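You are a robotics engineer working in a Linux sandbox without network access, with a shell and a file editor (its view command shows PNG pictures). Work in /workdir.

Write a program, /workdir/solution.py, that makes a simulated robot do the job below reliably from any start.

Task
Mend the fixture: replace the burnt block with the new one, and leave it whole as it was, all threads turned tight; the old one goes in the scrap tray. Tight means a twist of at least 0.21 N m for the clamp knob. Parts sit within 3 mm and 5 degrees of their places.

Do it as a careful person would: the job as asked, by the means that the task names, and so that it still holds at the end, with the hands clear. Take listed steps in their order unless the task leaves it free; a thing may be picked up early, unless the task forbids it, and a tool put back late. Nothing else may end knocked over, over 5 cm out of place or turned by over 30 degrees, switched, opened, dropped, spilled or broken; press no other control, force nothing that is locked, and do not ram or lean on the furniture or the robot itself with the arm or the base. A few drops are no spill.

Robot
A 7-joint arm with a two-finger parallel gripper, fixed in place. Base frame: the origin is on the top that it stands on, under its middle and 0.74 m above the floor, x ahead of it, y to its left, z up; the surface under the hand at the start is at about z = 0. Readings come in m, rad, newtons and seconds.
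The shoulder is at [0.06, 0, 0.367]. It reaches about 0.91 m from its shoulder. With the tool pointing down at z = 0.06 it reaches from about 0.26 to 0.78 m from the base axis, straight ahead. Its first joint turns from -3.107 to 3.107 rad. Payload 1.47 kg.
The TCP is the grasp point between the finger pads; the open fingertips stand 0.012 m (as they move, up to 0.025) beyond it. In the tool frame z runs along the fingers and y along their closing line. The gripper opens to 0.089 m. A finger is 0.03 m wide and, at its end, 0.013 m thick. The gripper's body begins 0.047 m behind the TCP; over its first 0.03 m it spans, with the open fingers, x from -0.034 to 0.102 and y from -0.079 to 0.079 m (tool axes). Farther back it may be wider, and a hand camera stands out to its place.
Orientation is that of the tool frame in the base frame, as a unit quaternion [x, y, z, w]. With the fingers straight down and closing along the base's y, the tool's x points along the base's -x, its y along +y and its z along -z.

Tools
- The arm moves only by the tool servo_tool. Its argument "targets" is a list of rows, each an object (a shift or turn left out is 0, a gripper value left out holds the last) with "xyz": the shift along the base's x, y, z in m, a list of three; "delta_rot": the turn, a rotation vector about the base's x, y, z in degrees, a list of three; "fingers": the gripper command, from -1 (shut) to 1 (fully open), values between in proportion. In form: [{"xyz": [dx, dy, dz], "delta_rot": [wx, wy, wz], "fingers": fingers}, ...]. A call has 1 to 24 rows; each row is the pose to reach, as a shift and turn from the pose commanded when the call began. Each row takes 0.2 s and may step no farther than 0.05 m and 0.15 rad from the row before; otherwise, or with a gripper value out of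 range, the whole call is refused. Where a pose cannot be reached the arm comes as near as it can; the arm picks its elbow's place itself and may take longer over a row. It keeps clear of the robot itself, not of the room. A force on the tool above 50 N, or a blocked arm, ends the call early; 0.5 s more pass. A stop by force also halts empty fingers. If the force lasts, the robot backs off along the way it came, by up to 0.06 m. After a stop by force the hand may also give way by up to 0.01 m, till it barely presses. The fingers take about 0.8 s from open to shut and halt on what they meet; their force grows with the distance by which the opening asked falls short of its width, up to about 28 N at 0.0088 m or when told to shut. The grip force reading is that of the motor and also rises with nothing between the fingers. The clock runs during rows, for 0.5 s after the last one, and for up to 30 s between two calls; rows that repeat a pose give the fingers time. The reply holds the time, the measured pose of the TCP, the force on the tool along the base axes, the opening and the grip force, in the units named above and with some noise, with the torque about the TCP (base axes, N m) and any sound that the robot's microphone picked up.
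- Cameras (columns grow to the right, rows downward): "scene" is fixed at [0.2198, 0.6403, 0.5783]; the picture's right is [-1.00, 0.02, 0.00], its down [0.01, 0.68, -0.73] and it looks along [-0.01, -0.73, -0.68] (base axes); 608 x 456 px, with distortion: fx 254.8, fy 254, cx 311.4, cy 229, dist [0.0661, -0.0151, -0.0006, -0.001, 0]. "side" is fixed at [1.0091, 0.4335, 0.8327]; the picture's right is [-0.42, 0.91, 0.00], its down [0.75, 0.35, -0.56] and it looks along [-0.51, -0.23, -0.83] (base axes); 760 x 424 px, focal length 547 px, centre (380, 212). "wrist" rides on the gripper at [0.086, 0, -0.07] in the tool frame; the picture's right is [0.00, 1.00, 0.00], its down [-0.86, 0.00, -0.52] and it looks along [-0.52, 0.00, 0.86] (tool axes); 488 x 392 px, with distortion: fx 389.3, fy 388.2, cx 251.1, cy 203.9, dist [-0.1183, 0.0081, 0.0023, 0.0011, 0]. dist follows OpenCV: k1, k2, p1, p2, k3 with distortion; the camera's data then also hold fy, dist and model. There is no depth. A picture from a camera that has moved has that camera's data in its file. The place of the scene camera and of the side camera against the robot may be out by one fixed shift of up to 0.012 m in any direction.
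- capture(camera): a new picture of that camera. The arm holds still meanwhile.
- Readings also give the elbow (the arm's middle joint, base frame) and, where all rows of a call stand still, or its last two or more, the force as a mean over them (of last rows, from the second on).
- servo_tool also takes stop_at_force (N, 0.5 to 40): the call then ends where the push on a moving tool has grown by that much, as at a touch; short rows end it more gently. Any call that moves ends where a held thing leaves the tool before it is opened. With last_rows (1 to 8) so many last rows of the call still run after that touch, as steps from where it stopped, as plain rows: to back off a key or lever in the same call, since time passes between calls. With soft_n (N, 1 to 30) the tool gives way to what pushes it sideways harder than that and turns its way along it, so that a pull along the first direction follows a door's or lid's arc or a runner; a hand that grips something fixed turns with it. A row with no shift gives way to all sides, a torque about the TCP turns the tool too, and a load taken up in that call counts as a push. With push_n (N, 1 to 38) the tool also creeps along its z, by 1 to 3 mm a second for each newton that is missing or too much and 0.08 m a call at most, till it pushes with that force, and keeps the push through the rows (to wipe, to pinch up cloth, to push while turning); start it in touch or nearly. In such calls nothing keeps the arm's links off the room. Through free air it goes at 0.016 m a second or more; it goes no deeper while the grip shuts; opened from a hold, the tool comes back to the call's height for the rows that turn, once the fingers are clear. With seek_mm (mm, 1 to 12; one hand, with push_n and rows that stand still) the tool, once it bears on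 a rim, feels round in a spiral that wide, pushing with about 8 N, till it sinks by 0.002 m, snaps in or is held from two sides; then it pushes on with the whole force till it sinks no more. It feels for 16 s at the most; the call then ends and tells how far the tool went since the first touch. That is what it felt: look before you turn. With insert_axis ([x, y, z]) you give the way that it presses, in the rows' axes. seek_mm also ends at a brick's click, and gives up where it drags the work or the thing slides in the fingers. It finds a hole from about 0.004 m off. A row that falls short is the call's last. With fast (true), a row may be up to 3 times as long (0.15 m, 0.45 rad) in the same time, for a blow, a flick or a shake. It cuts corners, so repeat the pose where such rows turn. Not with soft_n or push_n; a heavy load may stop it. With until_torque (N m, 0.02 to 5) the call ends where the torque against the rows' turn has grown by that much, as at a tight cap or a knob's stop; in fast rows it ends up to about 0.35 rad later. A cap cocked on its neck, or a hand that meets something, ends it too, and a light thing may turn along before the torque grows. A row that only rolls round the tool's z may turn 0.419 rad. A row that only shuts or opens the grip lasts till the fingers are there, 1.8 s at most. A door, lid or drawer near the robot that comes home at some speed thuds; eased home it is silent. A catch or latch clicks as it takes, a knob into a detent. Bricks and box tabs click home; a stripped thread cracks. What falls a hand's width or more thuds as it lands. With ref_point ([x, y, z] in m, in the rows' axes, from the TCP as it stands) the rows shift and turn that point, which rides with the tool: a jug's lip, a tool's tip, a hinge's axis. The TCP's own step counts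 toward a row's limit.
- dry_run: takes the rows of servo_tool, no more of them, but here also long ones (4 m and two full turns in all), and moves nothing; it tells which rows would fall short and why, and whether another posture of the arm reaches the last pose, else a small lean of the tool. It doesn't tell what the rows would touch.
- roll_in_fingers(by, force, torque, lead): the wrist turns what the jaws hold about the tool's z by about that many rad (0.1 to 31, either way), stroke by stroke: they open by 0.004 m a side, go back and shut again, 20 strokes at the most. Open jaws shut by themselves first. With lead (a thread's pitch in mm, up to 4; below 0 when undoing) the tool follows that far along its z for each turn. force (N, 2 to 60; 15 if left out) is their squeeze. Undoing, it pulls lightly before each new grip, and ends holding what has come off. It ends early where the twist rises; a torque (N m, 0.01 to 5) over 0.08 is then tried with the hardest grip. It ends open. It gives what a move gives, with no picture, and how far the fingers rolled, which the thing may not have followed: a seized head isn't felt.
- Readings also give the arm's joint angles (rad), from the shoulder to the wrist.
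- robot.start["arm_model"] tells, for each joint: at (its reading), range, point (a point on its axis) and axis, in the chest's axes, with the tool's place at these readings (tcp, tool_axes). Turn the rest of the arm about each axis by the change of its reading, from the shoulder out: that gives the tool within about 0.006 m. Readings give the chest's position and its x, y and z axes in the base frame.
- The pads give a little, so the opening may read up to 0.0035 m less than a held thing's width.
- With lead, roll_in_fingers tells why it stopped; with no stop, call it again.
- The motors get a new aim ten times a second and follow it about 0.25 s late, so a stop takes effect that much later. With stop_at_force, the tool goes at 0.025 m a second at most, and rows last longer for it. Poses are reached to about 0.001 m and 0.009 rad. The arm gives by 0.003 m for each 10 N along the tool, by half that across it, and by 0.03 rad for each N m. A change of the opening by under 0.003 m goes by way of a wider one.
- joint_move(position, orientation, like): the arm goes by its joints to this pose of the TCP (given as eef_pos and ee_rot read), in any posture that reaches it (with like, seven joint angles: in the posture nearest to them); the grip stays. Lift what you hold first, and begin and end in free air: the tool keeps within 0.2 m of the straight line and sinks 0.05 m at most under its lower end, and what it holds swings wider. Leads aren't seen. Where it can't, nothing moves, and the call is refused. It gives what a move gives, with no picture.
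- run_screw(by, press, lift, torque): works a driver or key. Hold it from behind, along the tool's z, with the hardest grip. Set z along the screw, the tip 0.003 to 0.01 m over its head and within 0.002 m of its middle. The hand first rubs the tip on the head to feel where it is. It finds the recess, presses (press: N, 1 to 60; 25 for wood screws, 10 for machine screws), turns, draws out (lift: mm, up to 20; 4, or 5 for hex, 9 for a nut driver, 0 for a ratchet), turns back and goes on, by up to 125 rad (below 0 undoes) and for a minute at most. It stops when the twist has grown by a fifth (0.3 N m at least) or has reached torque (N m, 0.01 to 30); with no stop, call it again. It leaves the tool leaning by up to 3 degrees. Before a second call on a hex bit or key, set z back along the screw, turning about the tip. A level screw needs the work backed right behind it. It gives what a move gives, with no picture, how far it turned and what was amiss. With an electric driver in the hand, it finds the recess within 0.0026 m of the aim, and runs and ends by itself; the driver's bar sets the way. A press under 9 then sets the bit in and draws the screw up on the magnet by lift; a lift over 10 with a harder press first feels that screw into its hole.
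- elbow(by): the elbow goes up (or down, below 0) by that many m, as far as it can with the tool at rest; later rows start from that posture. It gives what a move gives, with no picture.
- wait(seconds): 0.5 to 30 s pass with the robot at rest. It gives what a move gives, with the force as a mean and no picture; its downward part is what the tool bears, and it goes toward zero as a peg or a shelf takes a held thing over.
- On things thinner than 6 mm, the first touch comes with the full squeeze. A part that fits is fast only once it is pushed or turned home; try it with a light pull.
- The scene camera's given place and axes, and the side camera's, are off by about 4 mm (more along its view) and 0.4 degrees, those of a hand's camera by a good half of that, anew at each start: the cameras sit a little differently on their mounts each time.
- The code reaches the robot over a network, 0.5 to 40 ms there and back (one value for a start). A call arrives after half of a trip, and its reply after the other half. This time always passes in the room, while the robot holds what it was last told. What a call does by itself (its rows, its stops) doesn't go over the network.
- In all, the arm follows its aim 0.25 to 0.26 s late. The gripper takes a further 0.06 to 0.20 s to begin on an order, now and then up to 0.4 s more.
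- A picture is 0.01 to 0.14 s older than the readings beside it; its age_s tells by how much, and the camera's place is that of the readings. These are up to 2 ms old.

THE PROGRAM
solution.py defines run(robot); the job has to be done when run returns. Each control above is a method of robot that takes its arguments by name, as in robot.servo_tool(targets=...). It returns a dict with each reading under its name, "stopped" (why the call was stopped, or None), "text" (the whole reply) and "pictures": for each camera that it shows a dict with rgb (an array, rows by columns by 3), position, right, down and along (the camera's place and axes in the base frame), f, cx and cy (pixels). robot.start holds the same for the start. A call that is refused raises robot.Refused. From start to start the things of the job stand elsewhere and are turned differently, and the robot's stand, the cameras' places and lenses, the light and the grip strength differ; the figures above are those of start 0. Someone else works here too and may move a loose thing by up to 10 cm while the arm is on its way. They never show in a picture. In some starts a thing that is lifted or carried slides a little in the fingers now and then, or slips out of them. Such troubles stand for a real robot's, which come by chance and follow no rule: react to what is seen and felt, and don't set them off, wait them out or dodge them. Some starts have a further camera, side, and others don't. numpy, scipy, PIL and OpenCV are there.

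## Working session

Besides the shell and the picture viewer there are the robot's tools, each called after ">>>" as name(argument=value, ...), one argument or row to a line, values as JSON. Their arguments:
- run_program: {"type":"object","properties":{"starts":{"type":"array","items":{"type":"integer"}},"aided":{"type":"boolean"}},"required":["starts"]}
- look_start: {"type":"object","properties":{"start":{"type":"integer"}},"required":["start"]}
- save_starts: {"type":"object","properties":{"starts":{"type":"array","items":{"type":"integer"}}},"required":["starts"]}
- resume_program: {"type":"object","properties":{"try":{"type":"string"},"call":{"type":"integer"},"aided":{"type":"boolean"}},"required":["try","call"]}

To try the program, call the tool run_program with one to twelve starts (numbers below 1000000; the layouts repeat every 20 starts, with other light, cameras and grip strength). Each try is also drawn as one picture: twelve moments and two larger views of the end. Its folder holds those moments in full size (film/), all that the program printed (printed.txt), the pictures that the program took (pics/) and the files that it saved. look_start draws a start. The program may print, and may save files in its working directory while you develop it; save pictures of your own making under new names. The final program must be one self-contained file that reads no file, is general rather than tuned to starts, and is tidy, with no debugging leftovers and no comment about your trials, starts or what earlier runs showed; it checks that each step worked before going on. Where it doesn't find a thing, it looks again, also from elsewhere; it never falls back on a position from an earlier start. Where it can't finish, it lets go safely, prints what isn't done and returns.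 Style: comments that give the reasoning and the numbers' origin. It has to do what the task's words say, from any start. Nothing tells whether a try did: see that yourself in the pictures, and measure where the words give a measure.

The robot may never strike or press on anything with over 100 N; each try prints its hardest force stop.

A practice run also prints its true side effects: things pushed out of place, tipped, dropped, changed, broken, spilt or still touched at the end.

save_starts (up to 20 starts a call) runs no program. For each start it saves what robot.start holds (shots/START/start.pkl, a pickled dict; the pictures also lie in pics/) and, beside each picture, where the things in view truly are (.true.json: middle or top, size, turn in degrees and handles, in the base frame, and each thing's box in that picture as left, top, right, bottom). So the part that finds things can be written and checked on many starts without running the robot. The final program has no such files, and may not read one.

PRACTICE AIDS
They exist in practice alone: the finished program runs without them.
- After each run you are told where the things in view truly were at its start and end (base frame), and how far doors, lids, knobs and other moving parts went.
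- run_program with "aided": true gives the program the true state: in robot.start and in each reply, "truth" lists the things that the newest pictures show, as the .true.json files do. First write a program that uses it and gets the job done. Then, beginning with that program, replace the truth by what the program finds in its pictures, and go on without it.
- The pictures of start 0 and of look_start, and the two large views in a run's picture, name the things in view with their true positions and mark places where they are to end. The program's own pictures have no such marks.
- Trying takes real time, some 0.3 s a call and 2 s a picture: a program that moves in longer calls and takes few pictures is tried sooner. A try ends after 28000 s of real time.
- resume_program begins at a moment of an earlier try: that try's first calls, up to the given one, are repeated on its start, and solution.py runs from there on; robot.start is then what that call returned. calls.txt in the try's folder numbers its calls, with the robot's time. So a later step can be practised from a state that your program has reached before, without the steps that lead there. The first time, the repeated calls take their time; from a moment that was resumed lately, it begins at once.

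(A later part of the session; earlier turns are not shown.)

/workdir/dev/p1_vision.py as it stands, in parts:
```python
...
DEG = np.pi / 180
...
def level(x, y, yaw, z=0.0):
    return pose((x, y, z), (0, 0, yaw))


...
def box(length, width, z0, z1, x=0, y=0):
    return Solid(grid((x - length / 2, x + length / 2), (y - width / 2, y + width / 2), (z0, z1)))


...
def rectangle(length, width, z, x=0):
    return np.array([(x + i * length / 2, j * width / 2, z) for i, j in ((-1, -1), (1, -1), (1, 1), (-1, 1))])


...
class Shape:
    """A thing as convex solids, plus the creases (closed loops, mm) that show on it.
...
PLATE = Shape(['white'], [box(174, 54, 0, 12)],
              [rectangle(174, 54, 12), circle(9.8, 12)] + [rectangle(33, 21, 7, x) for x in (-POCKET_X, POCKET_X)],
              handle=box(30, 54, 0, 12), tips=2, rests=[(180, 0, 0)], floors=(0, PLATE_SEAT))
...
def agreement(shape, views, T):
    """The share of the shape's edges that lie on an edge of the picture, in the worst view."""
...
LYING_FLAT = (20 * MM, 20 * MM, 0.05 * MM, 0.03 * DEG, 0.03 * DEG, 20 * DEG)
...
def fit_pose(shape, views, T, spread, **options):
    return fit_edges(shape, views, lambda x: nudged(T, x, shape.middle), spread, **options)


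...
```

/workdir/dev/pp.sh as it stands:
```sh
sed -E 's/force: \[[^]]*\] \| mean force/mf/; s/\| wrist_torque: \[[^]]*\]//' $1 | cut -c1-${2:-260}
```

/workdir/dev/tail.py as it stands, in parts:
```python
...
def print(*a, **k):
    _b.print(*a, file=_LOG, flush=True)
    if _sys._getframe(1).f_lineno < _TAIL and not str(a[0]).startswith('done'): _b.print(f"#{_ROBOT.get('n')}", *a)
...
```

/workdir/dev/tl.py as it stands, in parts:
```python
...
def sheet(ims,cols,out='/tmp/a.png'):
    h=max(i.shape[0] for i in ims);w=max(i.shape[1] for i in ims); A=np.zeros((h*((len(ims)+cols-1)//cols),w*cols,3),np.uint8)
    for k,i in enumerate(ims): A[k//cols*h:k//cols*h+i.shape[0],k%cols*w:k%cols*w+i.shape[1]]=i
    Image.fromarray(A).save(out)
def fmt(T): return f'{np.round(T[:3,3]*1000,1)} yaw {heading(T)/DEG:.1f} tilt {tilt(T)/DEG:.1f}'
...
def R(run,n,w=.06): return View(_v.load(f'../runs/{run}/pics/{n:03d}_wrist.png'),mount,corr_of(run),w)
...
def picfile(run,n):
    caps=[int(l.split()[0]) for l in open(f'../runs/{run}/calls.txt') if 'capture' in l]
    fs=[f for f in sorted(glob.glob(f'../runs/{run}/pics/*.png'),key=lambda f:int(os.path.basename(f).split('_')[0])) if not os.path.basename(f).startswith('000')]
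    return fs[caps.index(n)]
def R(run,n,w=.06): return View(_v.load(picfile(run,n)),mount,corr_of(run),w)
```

>>> run_program(
  starts=[6,1,3,4,7,8],
  aided=true,
)

```text
start 6: the program ran to its end; ended at 722 s after 283 calls; force stops 0; side effects: none; picture: runs/014_start6/film.png
truly, at the start (base frame, m): block middle [0.522, 0.2, 0.026], turned -180.0 degrees; block middle [0.74, -0.007, 0.01], turned -166.0 degrees; guide plate middle [0.47, 0.2, 0.036], turned -180.0 degrees; clamp knob middle [0.47, 0.2, 0.057], turned -180.0 degrees; burnt block middle [0.418, 0.2, 0.026], turned -180.0 degrees; scrap top [0.279, 0.227, 0.004], turned -177.0 degrees; fixture leaflet middle [0.442, -0.022, 0.133], turned 176.0 degrees
truly, at the end (base frame, m): block middle [0.522, 0.2, 0.026], turned 180.0 degrees; block middle [0.418, 0.2, 0.026], turned 180.0 degrees; guide plate middle [0.469, 0.2, 0.036], turned 179.0 degrees; clamp knob middle [0.47, 0.2, 0.057], turned 130.0 degrees; burnt block middle [0.279, 0.226, 0.014], turned 92.0 degrees; scrap top [0.279, 0.227, 0.004], turned -177.0 degrees; fixture leaflet middle [0.442, -0.022, 0.133], turned 176.0 degrees; scrap tray middle [0.279, 0.227, 0.014], turned -177.0 degrees
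#74 LOST guide plate at foot [77.6, 340.4, 64.9] yaw -0.4 tilt 0.7
#74 the guide plate has slipped out of the fingers; trying again
#282 The fixture is mended; the knob took 0.36 N m.
cpu 51 calls 283

start 1: the program ran to its end; ended at 656 s after 230 calls; force stops 0; side effects: none; picture: runs/014_start1/film.png
truly, at the start (base frame, m): block middle [0.25, 0.428, 0.026], turned 90.0 degrees; block middle [0.278, 0.273, 0.013], turned 7.0 degrees; guide plate middle [0.25, 0.48, 0.036], turned 90.0 degrees; clamp knob middle [0.25, 0.48, 0.057], turned 90.0 degrees; burnt block middle [0.25, 0.532, 0.026], turned 90.0 degrees; scrap top [0.24, 0.752, 0.004], turned 103.0 degrees; exchange stand middle [0.339, 0.253, 0.005], turned 90.0 degrees; fixture leaflet middle [-0.019, 0.557, 0.133], turned 99.0 degrees
truly, at the end (base frame, m): block middle [0.25, 0.428, 0.026], turned 89.0 degrees; block middle [0.25, 0.532, 0.026], turned 90.0 degrees; guide plate middle [0.25, 0.479, 0.036], turned 89.0 degrees; clamp knob middle [0.25, 0.48, 0.057], turned 33.0 degrees; burnt block middle [0.241, 0.754, 0.014], turned 104.0 degrees; scrap top [0.24, 0.752, 0.004], turned 103.0 degrees; fixture leaflet middle [-0.019, 0.557, 0.133], turned 99.0 degrees; exchange stand middle [0.339, 0.253, 0.005], turned 90.0 degrees
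#229 The fixture is mended; the knob took 0.39 N m.
cpu 45 calls 230

start 3: the program ran to its end; ended at 643 s after 240 calls; force stops 0; side effects: none; picture: runs/014_start3/film.png
truly, at the start (base frame, m): block middle [0.2, 0.378, 0.026], turned 90.0 degrees; block middle [0.316, 0.388, 0.01], turned -76.0 degrees; guide plate middle [0.2, 0.43, 0.036], turned 90.0 degrees; clamp knob middle [0.2, 0.43, 0.057], turned 90.0 degrees; burnt block middle [0.2, 0.482, 0.026], turned 90.0 degrees; scrap top [0.21, 0.735, 0.004], turned 89.0 degrees; exchange stand middle [0.146, 0.219, 0.005], turned 81.0 degrees
truly, at the end (base frame, m): block middle [0.2, 0.378, 0.026], turned 90.0 degrees; block middle [0.201, 0.482, 0.026], turned -90.0 degrees; guide plate middle [0.2, 0.43, 0.036], turned 89.0 degrees; clamp knob middle [0.2, 0.43, 0.057], turned -27.0 degrees; burnt block middle [0.21, 0.729, 0.014], turned 89.0 degrees; scrap top [0.21, 0.735, 0.004], turned 89.0 degrees; exchange stand middle [0.146, 0.219, 0.005], turned 81.0 degrees; fixture leaflet middle [-0.144, 0.486, 0.133], turned 93.0 degrees
#239 The fixture is mended; the knob took 0.38 N m.
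cpu 44 calls 240

start 4: the program ran to its end; ended at 359 s after 120 calls; force stops 0; side effects: none; picture: runs/014_start4/film.png
truly, at the start (base frame, m): block middle [0.25, 0.428, 0.026], turned 90.0 degrees; block middle [0.277, 0.143, 0.01], turned -31.0 degrees; guide plate middle [0.25, 0.48, 0.036], turned 90.0 degrees; clamp knob middle [0.25, 0.48, 0.057], turned 90.0 degrees; burnt block middle [0.25, 0.532, 0.026], turned 90.0 degrees; scrap top [0.245, 0.716, 0.004], turned 82.0 degrees; fixture leaflet middle [-0.05, 0.426, 0.133], turned 108.0 degrees
truly, at the end (base frame, m): block middle [0.25, 0.428, 0.026], turned 90.0 degrees; block middle [0.277, 0.143, 0.01], turned -31.0 degrees; guide plate middle [0.334, 0.482, 0.006], turned 90.0 degrees; clamp knob middle [0.113, 0.559, 0.015], turned 55.0 degrees; burnt block middle [0.25, 0.532, 0.026], turned 90.0 degrees; scrap top [0.245, 0.716, 0.004], turned 82.0 degrees; exchange stand middle [0.176, 0.301, 0.005], turned 110.0 degrees; scrap tray middle [0.245, 0.716, 0.014], turned 82.0 degrees
#71 LOST guide plate at foot [249.9, 479.5, 61.5] yaw 90.1 tilt 0.1
#71 the guide plate has slipped out of the fingers; trying again
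#86 LOST guide plate at foot [369.2, 476.7, 15.4] yaw 90.3 tilt 1.0
#86 the guide plate has slipped out of the fingers; trying again
#93 the fingers have no room at the guide plate; trying again
#95 the fingers have no room at the guide plate; trying again
#97 the fingers have no room at the guide plate; trying again
#99 the fingers have no room at the guide plate; trying again
#101 the fingers have no room at the guide plate; trying again
#103 the fingers have no room at the guide plate; trying again
#105 the fingers have no room at the guide plate; trying again
#107 the fingers have no room at the guide plate; trying again
#109 the fingers have no room at the guide plate; trying again
#111 the fingers have no room at the guide plate; trying again
#113 the fingers have no room at the guide plate; trying again
#115 the fingers have no room at the guide plate; trying again
#117 the fingers have no room at the guide plate; trying again
#119 the fingers have no room at the guide plate; trying again
#119 Stopped, as it kept going wrong. Not done: take the plate off, scrap the burnt block, fit the new block, put the plate on, put the knob on and tighten it.
cpu 51 calls 120

start 7: the program ran to its end; ended at 727 s after 297 calls; force stops 0; side effects: none; picture: runs/014_start7/film.png
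truly, at the start (base frame, m): block middle [0.25, -0.572, 0.026], turned 90.0 degrees; block middle [0.2, -0.7, 0.01], turned 27.0 degrees; guide plate middle [0.25, -0.52, 0.036], turned 90.0 degrees; clamp knob middle [0.25, -0.52, 0.057], turned 90.0 degrees; burnt block middle [0.25, -0.468, 0.026], turned 90.0 degrees; scrap top [0.263, -0.324, 0.004], turned 101.0 degrees; scrap tray middle [0.263, -0.324, 0.014], turned 101.0 degrees
truly, at the end (base frame, m): block middle [0.25, -0.572, 0.026], turned 90.0 degrees; block middle [0.25, -0.468, 0.026], turned 90.0 degrees; guide plate middle [0.25, -0.519, 0.036], turned 89.0 degrees; clamp knob middle [0.25, -0.52, 0.057], turned -27.0 degrees; burnt block middle [0.263, -0.325, 0.014], turned 102.0 degrees; scrap top [0.263, -0.324, 0.004], turned 101.0 degrees; scrap tray middle [0.263, -0.324, 0.014], turned 101.0 degrees; exchange stand middle [0.317, -0.705, 0.005], turned 63.0 degrees; fixture leaflet middle [-0.068, -0.465, 0.133], turned 80.0 degrees
#296 The fixture is mended; the knob took 0.36 N m.
cpu 54 calls 297

start 8: the program ran to its end; ended at 741 s after 284 calls; force stops 0; side effects: none; picture: runs/014_start8/film.png
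truly, at the start (base frame, m): block middle [0.428, -0.25, 0.026], turned 0.0 degrees; block middle [0.239, -0.3, 0.014], turned 94.0 degrees; guide plate middle [0.48, -0.25, 0.036], turned 0.0 degrees; clamp knob middle [0.48, -0.25, 0.057], turned 0.0 degrees; burnt block middle [0.532, -0.25, 0.026], turned 0.0 degrees; scrap top [0.708, -0.207, 0.004], turned 16.0 degrees; exchange stand middle [0.29, -0.313, 0.005], turned 8.0 degrees
truly, at the end (base frame, m): block middle [0.428, -0.25, 0.026], turned 0.0 degrees; block middle [0.532, -0.25, 0.026], turned 0.0 degrees; guide plate middle [0.48, -0.25, 0.036], turned -1.0 degrees; clamp knob middle [0.48, -0.25, 0.057], turned -42.0 degrees; burnt block middle [0.707, -0.207, 0.014], turned 17.0 degrees; scrap top [0.708, -0.207, 0.004], turned 16.0 degrees; exchange stand middle [0.29, -0.313, 0.005], turned 8.0 degrees; scrap tray middle [0.708, -0.207, 0.014], turned 16.0 degrees; fixture leaflet middle [0.608, 0.074, 0.133], turned -11.0 degrees
#103 the burnt block is no longer as it was; trying again
#113 the new block is no longer as it was; trying again
#118 the new block is no longer as it was; trying again
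#175 LOST guide plate at foot [425.3, -208.9, 66.4] yaw 12.5 tilt 0.1
#175 the guide plate has slipped out of the fingers; trying again
#283 The fixture is mended; the knob took 0.37 N m.
cpu 65 calls 284
```

```bash
cd /workdir; bash dev/pp.sh runs/014_start4/log.txt 230 | grep -v "servo_tool {} \[.*grasp_force: 0.[0-9]$" | sed -n '/take the knob off/,/#95/p' | grep -v ' at \['; bash dev/pp.sh runs/014_start8/log.txt 230 | grep -v "servo_tool {} \[.*grasp_force: 0.[0-9]$" | sed -n '/take the plate off/,/put the plate on/p' | grep -v ' at \['; grep ' at \[' runs/014_start6/log.txt | cut -c1-120
```

```text
done: take the knob off
      like 0.90 edges 0.90 colour 0.86
 #64 recognise guide plate 0.90 [249.6, 479.3, 30.0] yaw 90.1 tilt 0.0 ERR [-0.4, -0.7, -0.0] dyaw 0.1 truetilt 0
      like 0.90 edges 0.90 colour 0.82
 #67 close_on guide plate [249.8, 479.3, 29.1] yaw 90.0 tilt 0.0 ERR [-0.2, -0.7, -0.9] dyaw -0.0 truetilt 0 lean [-0.  0.  0.] twist -0.38 w 0.054
   #69 settled [ 0.4 -0.2  0.1] [-0.1 -0.2  0. ]
   #70 t=287.6 servo_tool {} [0.25, 0.4792, 0.0539] j7 -0.29 mf: [-0.2, 0.07, -0.23]  | width: 0.054 | grasp_force: 27.7
   #71 t=289.9 servo_tool {'stop_at_force': 15} [0.2499, 0.4793, 0.0863] j7 -0.30 force: [0.7, 0.2, 1.4]  | width: 0.0 | grasp_force: 20.8 | stopped in row 8: the held thing left the tool; the commanded pose is now the measured on
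the guide plate has slipped out of the fingers; trying again
      like 0.00 edges 0.00 colour 0.81
 #74 recognise guide plate 0.58 [255.9, 514.1, 58.2] yaw 90.1 tilt 0.0 ERR [5.9, 34.1, 28.2] dyaw 0.1 truetilt 0
      like 0.44 edges 0.44 colour 0.69
 #76 recognise guide plate 0.99 [249.5, 479.0, 30.0] yaw 90.2 tilt 0.0 ERR [-0.5, -1.0, 0.0] dyaw 0.2 truetilt 0
      like 0.99 edges 0.99 colour 0.85
 #78 recognise guide plate 0.99 [249.6, 479.2, 30.0] yaw 90.2 tilt 0.0 ERR [-0.4, -0.8, 0.0] dyaw 0.2 truetilt 0
      like 0.90 edges 0.90 colour 0.81
 #81 close_on guide plate [249.6, 479.1, 29.3] yaw 90.2 tilt 0.0 ERR [-0.4, -0.9, -0.7] dyaw 0.2 truetilt 0 lean [-0.  0.  0.] twist -0.38 w 0.054
   #83 settled [-0.1 -0.3 -0.3] [ 0.1  0.1 -0. ]
   #84 t=308.8 servo_tool {} [0.2494, 0.4788, 0.0536] j7 -0.26 mf: [0.06, -0.02, 0.31]  | width: 0.054 | grasp_force: 28.1
   #86 t=315.9 servo_tool {} [0.3694, 0.4767, 0.0397] j7 -0.49 force: [0.8, 0.5, -0.1]  | width: 0.0 | grasp_force: 20.5 | stopped in row 10: the held thing left the tool; the commanded pose is now the measured one
the guide plate has slipped out of the fingers; trying again
 #89 recognise guide plate 0.00 [369.5, 470.7, -11.9] yaw 89.8 tilt 0.0 ERR [35.5, -11.3, -11.9] dyaw -0.2 truetilt 0
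      like 1.00 edges 1.00 colour 0.84
 #93 recognise guide plate 1.00 [333.3, 481.6, 0.0] yaw 89.8 tilt 0.0 ERR [-0.7, -0.4, 0.0] dyaw -0.2 truetilt 0
the fingers have no room at the guide plate; trying again
      like 1.00 edges 1.00 colour 0.85
 #95 recognise guide plate 1.00 [333.5, 481.5, 0.0] yaw 89.8 tilt 0.0 ERR [-0.5, -0.5, 0.0] dyaw -0.2 truetilt 0
done: take the plate off
      like 0.90 edges 0.90 colour 0.93
 #79 recognise burnt block 0.90 [531.8, -250.1, 16.0] yaw 0.1 tilt 0.0 ERR [-0.2, -0.1, -0.0] dyaw 0.1 truetilt 0
      like 0.93 edges 0.93 colour 1.00
 #81 recognise scrap tray 0.93 [707.8, -207.0, 0.0] yaw 16.4 tilt 0.0 ERR [-0.2, 0.0, -0.2] dyaw 0.4 truetilt 0
      like 0.91 edges 0.91 colour 0.91
 #85 close_on burnt block [532.0, -250.5, 16.0] yaw -0.1 tilt 0.0 ERR [-0.0, -0.5, 0.0] dyaw -0.1 truetilt 0 lean [-0.  0.  0.] twist -0.49 w 0.030
   #87 settled [0.  0.3 0.5] [-0.2 -0.1  0.2]
   #88 t=321.6 servo_tool {} [0.5318, -0.25, 0.0486] j7 -0.26 mf: [-0.07, -0.03, 0.26]  | width: 0.03 | grasp_force: 28.0
      like 0.73 edges 0.73 colour 0.82
 #91 grip burnt block True [-0.2  0.5 32.3] pitch 1.5 ERR [0.9, -0.1, 0.4] dyaw 0.6 truetilt 0
   #93 t=332.3 servo_tool {'stop_at_force': 4} [0.7072, -0.2066, 0.0374] j7 -0.45 force: [0.5, -0.1, 0.9]  | width: 0.03 | grasp_force: 27.5 | stopped in row 11: the force on the tool changed by as much as was asked; the commanded
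 #93 let_go burnt block [708.0, -206.9, 5.2] yaw 16.8 tilt 0.1
      like 0.60 edges 0.60 colour 0.75
 #97 recognise burnt block 0.60 [706.4, -207.4, 16.0] yaw 17.0 tilt 0.0 ERR [-0.6, -0.4, 12.0] dyaw 0.0 truetilt 0
      like 0.99 edges 0.99 colour 1.00
 #99 recognise scrap tray 0.99 [707.9, -207.2, 0.0] yaw 16.5 tilt 0.0 ERR [-0.1, -0.2, -0.2] dyaw 0.5 truetilt 0
      like 0.30 edges 0.30 colour 0.70
the burnt block is no longer as it was; trying again
      like 0.70 edges 0.70 colour 0.91
 #105 recognise burnt block 0.71 [707.6, -204.7, 0.0] yaw 16.6 tilt 0.0 ERR [0.6, 2.3, -4.0] dyaw -0.4 truetilt 0
      like 0.71 edges 0.71 colour 1.00
 #107 recognise scrap tray 0.71 [707.8, -206.9, 0.0] yaw 16.5 tilt 0.0 ERR [-0.2, 0.1, -0.2] dyaw 0.5 truetilt 0
done: scrap the burnt block
      like 0.65 edges 0.65 colour 1.00
 #110 recognise new block 0.62 [229.7, -301.3, 20.9] yaw 96.1 tilt 106.9 ERR [0.2, 0.1, 4.0] dyaw 2.1 truetilt 18
      like 0.34 edges 0.34 colour 0.87
the new block is no longer as it was; trying again
      like 0.42 edges 0.42 colour 0.88
 #115 recognise new block 0.62 [241.2, -299.9, 20.0] yaw 93.3 tilt 180.0 ERR [2.2, 0.1, -4.0] dyaw -0.7 truetilt 18
      like 0.32 edges 0.32 colour 0.96
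the new block is no longer as it was; trying again
      like 1.00 edges 1.00 colour 0.99
 #120 recognise new block 1.00 [237.3, -299.3, 16.2] yaw 93.9 tilt 163.3 ERR [1.1, 1.3, -7.4] dyaw -0.1 truetilt 18
      like 0.68 edges 0.68 colour 0.97
 #123 close_on new block [237.5, -300.5, 18.1] yaw 93.8 tilt 162.8 ERR [1.4, -0.1, -5.4] dyaw -0.2 truetilt 18 lean [-12.   8.   0.] twist -1.07 w 0.044
   #128 settled [-0.1 -0.4 -0.5] [0.3 0.  0.1]
   #129 t=397.6 servo_tool {} [0.2512, -0.3005, 0.0333] j7 -0.78 mf: [-0.34, -0.38, 2.09]  | width: 0.0439 | grasp_force: 27.4
      like 0.68 edges 0.68 colour 0.96
 #132 grip new block True [-9.1  0.8 17.2] pitch 153.3 ERR [4.9, -2.8, 0.3] dyaw 0.1 truetilt 90
   #134 t=410.2 servo_tool {'stop_at_force': 4} [0.146, -0.3655, 0.0281] j7 -0.79 force: [-0.4, 0.6, 0.9]  | width: 0.0439 | grasp_force: 27.4 | stopped in row 6: the force on the tool changed by as much as was asked; the commande
 #134 let_go new block [131.4, -359.2, 16.8] yaw 64.1 tilt 179.8
      like 0.98 edges 0.98 colour 0.94
 #138 recognise new block 0.98 [131.6, -358.6, -0.0] yaw 63.8 tilt 0.0 ERR [-0.4, 0.4, -0.0] dyaw -0.2 truetilt 0
      like 0.72 edges 0.72 colour 0.90
 #141 close_on new block [132.2, -358.8, 0.0] yaw 63.5 tilt 0.0 ERR [0.2, 0.2, 0.0] dyaw -0.5 truetilt 0 lean [-0. -0.  0.] twist -2.48 w 0.030
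   #142 settled [ 0.3 -0.3 -0.6] [-0.1 -0.1 -0.2]
   #143 t=426.5 servo_tool {} [0.1324, -0.3592, 0.0311] j7 -2.75 mf: [-0.12, 0.37, 0.51]  | width: 0.03 | grasp_force: 27.7
      like 0.99 edges 0.99 colour 0.92
 #146 grip new block True [-0.7  0.3 32.1] pitch 1.3 ERR [-1.1, -0.0, -1.0] dyaw 0.1 truetilt 0
   #154 settled [ 0.3 -0.9  0.2] [-0.1  0.2  0. ]
   #155 t=440.4 servo_tool {'stop_at_force': 5} [0.531, -0.2501, 0.0475] j7 -0.81 force: [-0.2, -0.3, 0.5]  | width: 0.03 | grasp_force: 27.8 | stopped in row 3: the force on the tool changed by as much as was asked; the commanded
 #155 let_go new block [530.8, -250.5, 15.4] yaw 0.1 tilt 0.2
      like 1.00 edges 1.00 colour 0.89
 #159 recognise new block 1.00 [531.7, -250.0, 16.0] yaw 0.2 tilt 0.0 ERR [-0.3, -0.0, 0.0] dyaw 0.2 truetilt 0
done: fit the new block
      like 1.00 edges 1.00 colour 0.83
 #161 recognise guide plate 1.00 [339.6, -150.9, -0.0] yaw 30.1 tilt 0.0 ERR [-0.4, -0.9, -0.0] dyaw 0.1 truetilt 0
      like 0.94 edges 0.94 colour 0.80
 #164 close_on guide plate [340.0, -151.1, -0.0] yaw 30.1 tilt 0.0 ERR [-0.0, -1.1, -0.0] dyaw 0.1 truetilt 0 lean [-0.  0.  0.] twist -1.02 w 0.054
   #172 settled [ 0.6  0.3 -0.7] [ 0.2 -0.1 -0. ]
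   #173 t=461.9 servo_tool {} [0.3405, -0.1509, 0.0239] j7 -1.46 mf: [0.0, 0.18, 0.3]  | width: 0.0541 | grasp_force: 27.5
   #175 t=465.4 servo_tool {} [0.4259, -0.2089, 0.0903] j7 -1.04 force: [-0.1, 0.4, 0.3]  | width: 0.0001 | grasp_force: 20.1 | stopped in row 9: the held thing left the tool; the commanded pose is now the measured one
the guide plate has slipped out of the fingers; trying again
      like 0.04 edges 0.13 colour 0.21
 #178 recognise guide plate 0.04 [422.5, -211.9, 0.0] yaw 6.6 tilt 0.0 ERR [65.5, -48.9, 0.0] dyaw -20.4 truetilt 0
      like 1.00 edges 1.00 colour 0.82
 #182 recognise guide plate 1.00 [356.4, -163.1, -0.0] yaw 27.1 tilt 0.0 ERR [-0.6, -0.1, -0.0] dyaw 0.1 truetilt 0
      like 0.94 edges 0.94 colour 0.82
 #185 close_on guide plate [356.6, -163.2, -0.0] yaw 27.0 tilt 0.0 ERR [-0.4, -0.2, -0.0] dyaw 0.0 truetilt 0 lean [-0.  0.  0.] twist -0.97 w 0.054
   #186 settled [-0.2  0.1 -0.2] [-0.3 -0.2 -0.2]
   #187 t=483.3 servo_tool {} [0.3564, -0.1629, 0.0245] j7 -1.51 mf: [-0.15, 0.06, 0.46]  | width: 0.0537 | grasp_force: 27.7
      like 0.68 edges 0.68 colour 0.73
 #190 grip guide plate True [ 0.5  0.2 30.2] pitch 0.2 ERR [0.6, -0.6, -0.4] dyaw 0.0 truetilt 0
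   #193 settled [-0.2 -0.3 -0.2] [0.2 0.1 0.1]
   #194 settled [-0.2 -0.2  0.4] [-0.3 -0.1 -0. ]
   #195 t=494.2 servo_tool {'stop_at_force': 5} [0.4794, -0.2499, 0.0601] j7 -0.94 force: [-0.2, 0.1, 1.1]  | width: 0.0537 | grasp_force: 28.1 | stopped in row 3: the force on the tool changed by as much as was asked; the command
 #195 let_go guide plate [480.0, -250.5, 29.9] yaw 0.1 tilt 0.2
      like 1.00 edges 1.00 colour 0.83
 #199 recognise guide plate 1.00 [479.6, -250.6, 30.0] yaw 0.1 tilt 0.0 ERR [-0.4, -0.6, -0.0] dyaw 0.1 truetilt 0
done: put the plate on
   #2 at [0.4514, -0.1013, 0.3701] [-1.768, -0.862, 1.108, 2.112, 0.747, 1.524, 2.246] lack 0.087
   #4 at [0.4643, 0.0706, 0.3707] [-0.653, -0.312, 0.737, 2.147, 0.218, 1.237, 1.815] lack 0.005
   #6 at [0.4772, 0.1982, 0.3704] [0.251, -0.054, 0.187, 1.976, 0.012, 1.215, 2.342] lack -0.0
   #8 at [0.4783, 0.1976, 0.3698] [0.279, -0.044, 0.161, 1.963, 0.002, 1.227, 0.784] lack 0.002
   #10 at [0.4781, 0.198, 0.3694] [0.305, -0.047, 0.134, 1.97, 0.007, 1.22, -0.791] lack 0.0
   #12 at [0.4782, 0.1979, 0.3702] [0.332, -0.049, 0.108, 1.97, 0.005, 1.22, -2.358] lack 0.0
   #14 at [0.4471, 0.2431, 0.1692] [0.387, 0.216, 0.173, 2.279, -0.061, 0.654, -2.208] lack 0.004
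   #16 at [0.4484, 0.2456, 0.1714] [0.552, 0.213, 0.014, 2.272, -0.009, 0.654, -0.668] lack -0.001
   #18 at [0.4916, 0.1548, 0.1692] [0.628, 0.223, -0.283, 2.276, 0.098, 0.653, 0.607] lack 0.003
   #20 at [0.4915, 0.1558, 0.1704] [0.806, 0.237, -0.461, 2.274, 0.175, 0.66, 2.121] lack 0.001
   #22 at [0.4692, 0.1995, 0.1572] [0.822, 0.25, -0.365, 2.293, 0.15, 0.618, 1.463] lack 0.001
   #25 at [0.4706, 0.2003, 0.1085] [0.564, 0.365, -0.105, 2.292, 0.079, 0.489, -0.061] lack 0.001
   #32 at [0.4701, 0.2001, 0.161] [-0.297, 0.312, 0.749, 2.281, -0.347, 0.654, -1.323] lack 0.006
   #35 at [0.4693, 0.2011, 0.1108] [0.026, 0.391, 0.41, 2.286, -0.307, 0.518, 0.225] lack 0.002
   #43 at [0.47, 0.2003, 0.164] [-0.346, 0.319, 0.801, 2.276, -0.372, 0.674, -1.3] lack 0.005
   #46 at [0.4703, 0.2005, 0.1141] [-0.017, 0.391, 0.45, 2.283, -0.335, 0.532, 0.243] lack 0.005
   #56 at [0.5702, 0.3209, 0.0488] [0.037, 1.011, 0.649, 1.576, -0.764, 0.827, -1.897] lack 0.031
   #63 at [0.5716, 0.3203, 0.1156] [0.321, 0.742, 0.283, 1.644, -0.258, 0.791, -1.941] lack 0.006
   #65 at [0.4696, 0.1984, 0.1559] [0.148, 0.248, 0.3, 2.297, -0.127, 0.611, -1.845] lack 0.0
   #69 at [0.4695, 0.2009, 0.0716] [0.487, 0.464, -0.028, 2.288, 0.04, 0.387, 0.428] lack 0.0
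   #76 at [0.0763, 0.3153, 0.1239] [1.356, -0.072, 0.202, 2.964, 0.136, 0.04, 1.517] lack 0.0
   #78 at [0.0743, 0.2782, 0.2922] [1.419, -0.866, 0.106, 2.883, 0.101, 0.918, 1.438] lack 0.001
   #82 at [0.5027, 0.0787, 0.37] [0.496, -0.098, -0.305, 2.019, -0.033, 1.213, 2.382] lack -0.001
   #84 at [0.503, 0.0776, 0.3695] [0.529, -0.096, -0.34, 2.018, -0.035, 1.215, 0.812] lack -0.001
   #86 at [0.5033, 0.0782, 0.3707] [0.564, -0.098, -0.374, 2.016, -0.038, 1.215, -0.752] lack 0.001
   #88 at [0.5034, 0.0779, 0.3702] [0.604, -0.099, -0.414, 2.018, -0.038, 1.215, -2.328] lack -0.0
   #93 at [0.1469, 0.3294, 0.1226] [1.033, 0.002, 0.281, 2.882, 0.01, 0.049, -1.578] lack 0.0
   #95 at [0.4185, 0.1996, 0.1266] [0.585, 0.201, -0.072, 2.471, 0.03, 0.468, -1.6] lack -0.001
   #97 at [0.2794, 0.2232, 0.1827] [0.728, -0.26, 0.072, 2.782, 0.028, 0.62, -1.618] lack -0.001
   #100 at [0.4169, 0.2003, 0.0714] [0.642, 0.375, -0.11, 2.457, 0.133, 0.316, -2.724] lack 0.003
   #107 at [0.2801, 0.2264, 0.0785] [1.246, 0.183, -0.368, 2.78, 0.318, 0.201, -1.045] lack 0.001
   #113 at [0.2786, 0.2268, 0.1131] [1.346, 0.012, -0.536, 2.803, 0.024, 0.328, -1.162] lack -0.001
   #115 at [0.2797, 0.2272, 0.184] [1.318, -0.295, -0.553, 2.77, -0.257, 0.639, -0.974] lack 0.004
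   #118 at [0.7435, -0.0105, 0.1604] [0.332, 1.045, -0.634, 1.082, 0.579, 1.18, -1.229] lack 0.017
   #121 at [0.7381, -0.0023, 0.0524] [0.351, 1.168, -0.517, 1.168, 0.435, 0.897, -1.953] lack 0.016
   #133 at [0.6596, 0.1353, 0.0434] [0.703, 1.072, -0.604, 1.436, 0.55, 0.89, -1.306] lack 0.026
   #140 at [0.6599, 0.1327, 0.1093] [0.389, 0.78, -0.211, 1.578, 0.202, 0.81, -1.196] lack 0.003
   #143 at [0.6592, 0.1348, 0.0543] [0.59, 0.949, -0.456, 1.545, 0.534, 0.773, 0.213] lack 0.017
   #153 at [0.4182, 0.2002, 0.065] [1.018, 0.449, -0.431, 2.423, 0.541, 0.361, 0.122] lack 0.006
   #167 at [0.4173, 0.1996, 0.1272] [1.108, 0.237, -0.567, 2.468, 0.267, 0.487, -0.031] lack 0.001
   #169 at [0.1462, 0.3288, 0.1234] [1.592, -0.005, -0.274, 2.885, 0.023, 0.051, 1.023] lack -0.001
   #172 at [0.1529, 0.3517, 0.0412] [1.55, 0.412, -0.155, 2.585, 0.389, 0.161, 1.026] lack 0.003
   #177 at [0.4703, 0.1996, 0.09] [0.867, 0.449, -0.384, 2.283, 0.372, 0.466, 0.197] lack 0.006
   #187 at [0.4703, 0.2002, 0.155] [0.876, 0.265, -0.419, 2.29, 0.183, 0.614, 0.051] lack 0.003
   #189 at [0.572, 0.3186, 0.115] [0.789, 0.745, -0.281, 1.639, 0.272, 0.799, -0.122] lack 0.002
   #192 at [0.5719, 0.3195, 0.0653] [0.798, 0.848, -0.281, 1.628, 0.325, 0.709, 0.016] lack 0.004
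   #201 at [0.4699, 0.2002, 0.1006] [0.798, 0.405, -0.321, 2.292, 0.269, 0.476, -0.26] lack 0.002
   #214 at [0.4706, 0.1997, 0.1644] [0.796, 0.234, -0.346, 2.288, 0.145, 0.635, -0.333] lack -0.001
   #217 at [0.47, 0.2002, 0.1159] [0.806, 0.363, -0.335, 2.293, 0.223, 0.517, -0.154] lack 0.004
   #229 at [0.4701, 0.1996, 0.1628] [1.213, 0.309, -0.756, 2.279, 0.332, 0.66, 1.339] lack 0.006
   #232 at [0.4699, 0.2003, 0.1116] [0.913, 0.393, -0.435, 2.288, 0.321, 0.518, -0.225] lack 0.004
   #244 at [0.47, 0.2005, 0.1573] [0.955, 0.271, -0.497, 2.285, 0.215, 0.632, 1.419] lack 0.002
   #248 at [0.4702, 0.1998, 0.1079] [0.581, 0.368, -0.12, 2.292, 0.089, 0.492, -1.068] lack -0.001
```

```bash
cd /workdir/dev; cat > t7.py <<'E'
from tl import *
import sys
run=sys.argv[1]
sheet([np.array(Image.open(picfile(run,int(n))).convert('RGB')) for n in sys.argv[2:]],3)
E
python3 t7.py 014_start8 110 113 120 123 132 138
```

```text
(no output)
```

View /tmp/a.png

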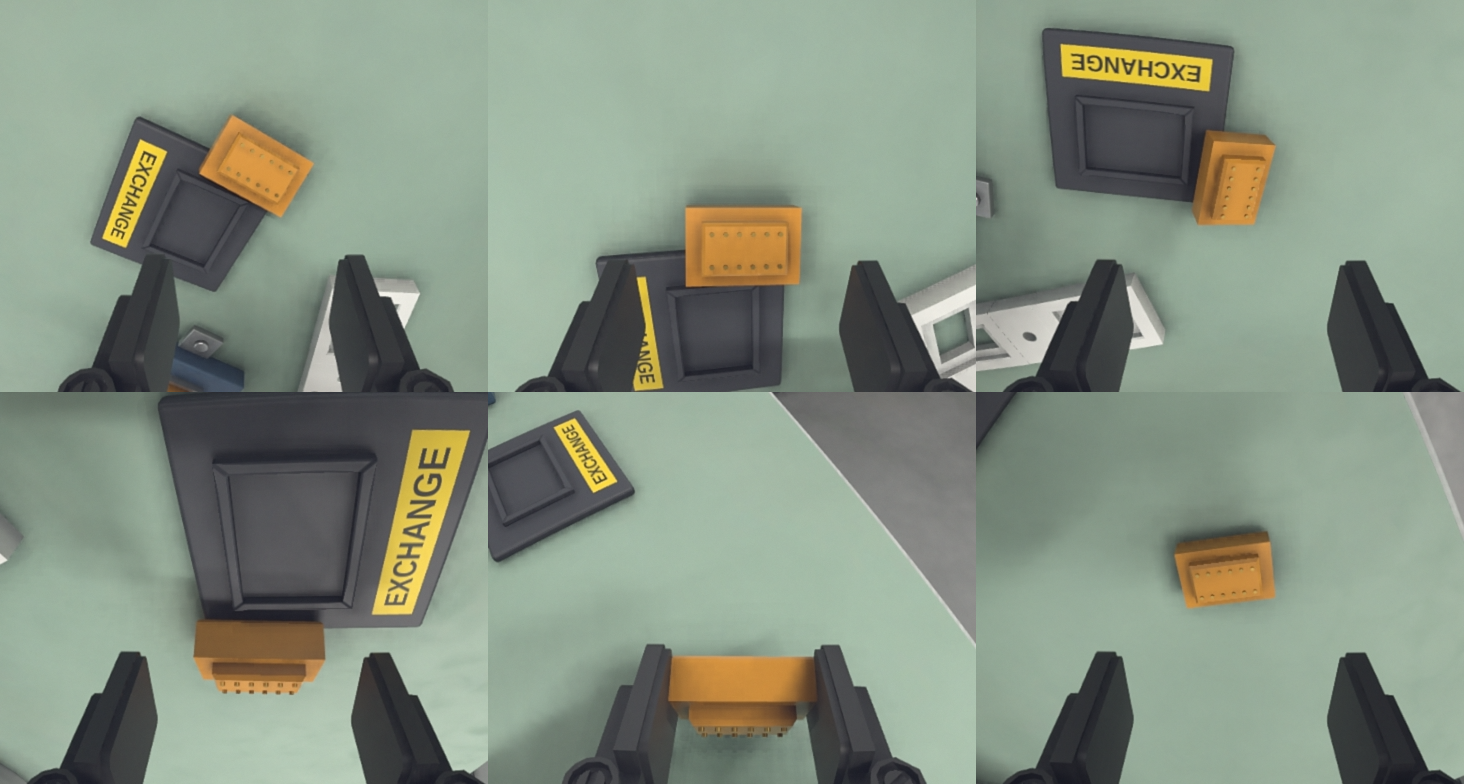

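```bash
cd /workdir/dev; python3 t7.py 014_start6 77 79 94; grep -n "recognise" ../runs/014_start6/log.txt | sed -n '5,9p' | cut -c1-200
```

```text
56: #66 recognise guide plate 1.00 [469.6, 200.0, 30.0] yaw -0.3 tilt 0.0 ERR [-0.4, 0.0, -0.0] dyaw -0.3 truetilt 0
68: #77 recognise guide plate 0.09 [90.1, 330.8, 30.0] yaw 0.4 tilt 0.0 ERR [-69.9, -21.2, 30.0] dyaw 0.4 truetilt 0
76: #94 recognise guide plate 0.75 [152.1, 352.4, -0.0] yaw -0.6 tilt 0.0 ERR [-7.9, 0.4, -0.0] dyaw -0.6 truetilt 0
80: #96 recognise burnt block 0.90 [417.5, 200.2, 16.0] yaw -0.3 tilt 0.0 ERR [-0.5, 0.2, -0.0] dyaw -0.3 truetilt 0
83: #98 recognise scrap tray 0.97 [279.0, 226.8, 0.0] yaw 2.4 tilt 0.0 ERR [-0.0, -0.2, -0.2] dyaw -0.6 truetilt 0
```

View /tmp/a.png

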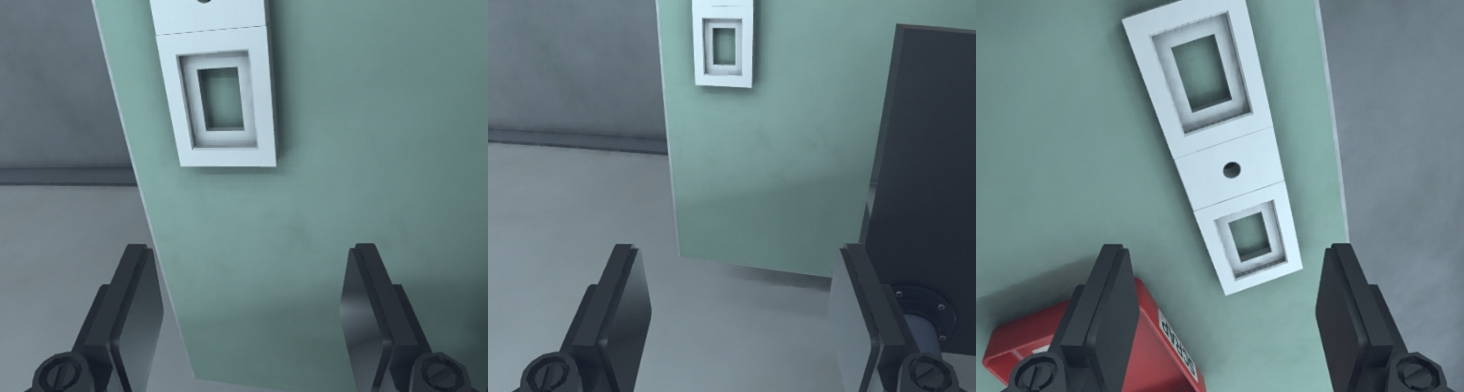

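```bash
cd /workdir/dev; cat > t6.py <<'E'
from tl import *
v=R('014_start6',94,.06); T=level(.160,.352,-.6*DEG)
T=fit_pose(PLATE,[v],T,LYING_FLAT); print(fmt(T),agreement(PLATE,[v],T))
for run,n,T in (('014_start6',94,T),('014_start4',93,level(.3333,.4816,89.8*DEG)),('014_start8',161,level(.3396,-.1509,30.1*DEG))):
  v=R(run,n,.06)
  for z in (12,):
    out=[]
    for L in np.arange(43,54,1.):
      for W in np.arange(30,41,1.):
        sh=Shape(['white'],[box(174,54,0,12)],[rectangle(L,W,z,x) for x in(-52,52)])
        out.append((round(agreement(sh,[v],T),3),L,W))
    print(sorted(out)[-4:])
E
python3 t6.py
```

```text
[159.5 352.4  -0. ] yaw -0.6 tilt 0.0 0.9582309582309583
[(np.float64(0.822), np.float64(48.0), np.float64(34.0)), (np.float64(0.823), np.float64(48.0), np.float64(35.0)), (np.float64(0.823), np.float64(52.0), np.float64(36.0)), (np.float64(0.846), np.float64(48.0), np.float64(36.0))]
[(np.float64(0.859), np.float64(47.0), np.float64(35.0)), (np.float64(0.859), np.float64(48.0), np.float64(35.0)), (np.float64(0.863), np.float64(48.0), np.float64(36.0)), (np.float64(0.872), np.float64(47.0), np.float64(36.0))]
[(np.float64(0.868), np.float64(50.0), np.float64(36.0)), (np.float64(0.869), np.float64(52.0), np.float64(37.0)), (np.float64(0.873), np.float64(51.0), np.float64(36.0)), (np.float64(0.886), np.float64(52.0), np.float64(36.0))]
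```

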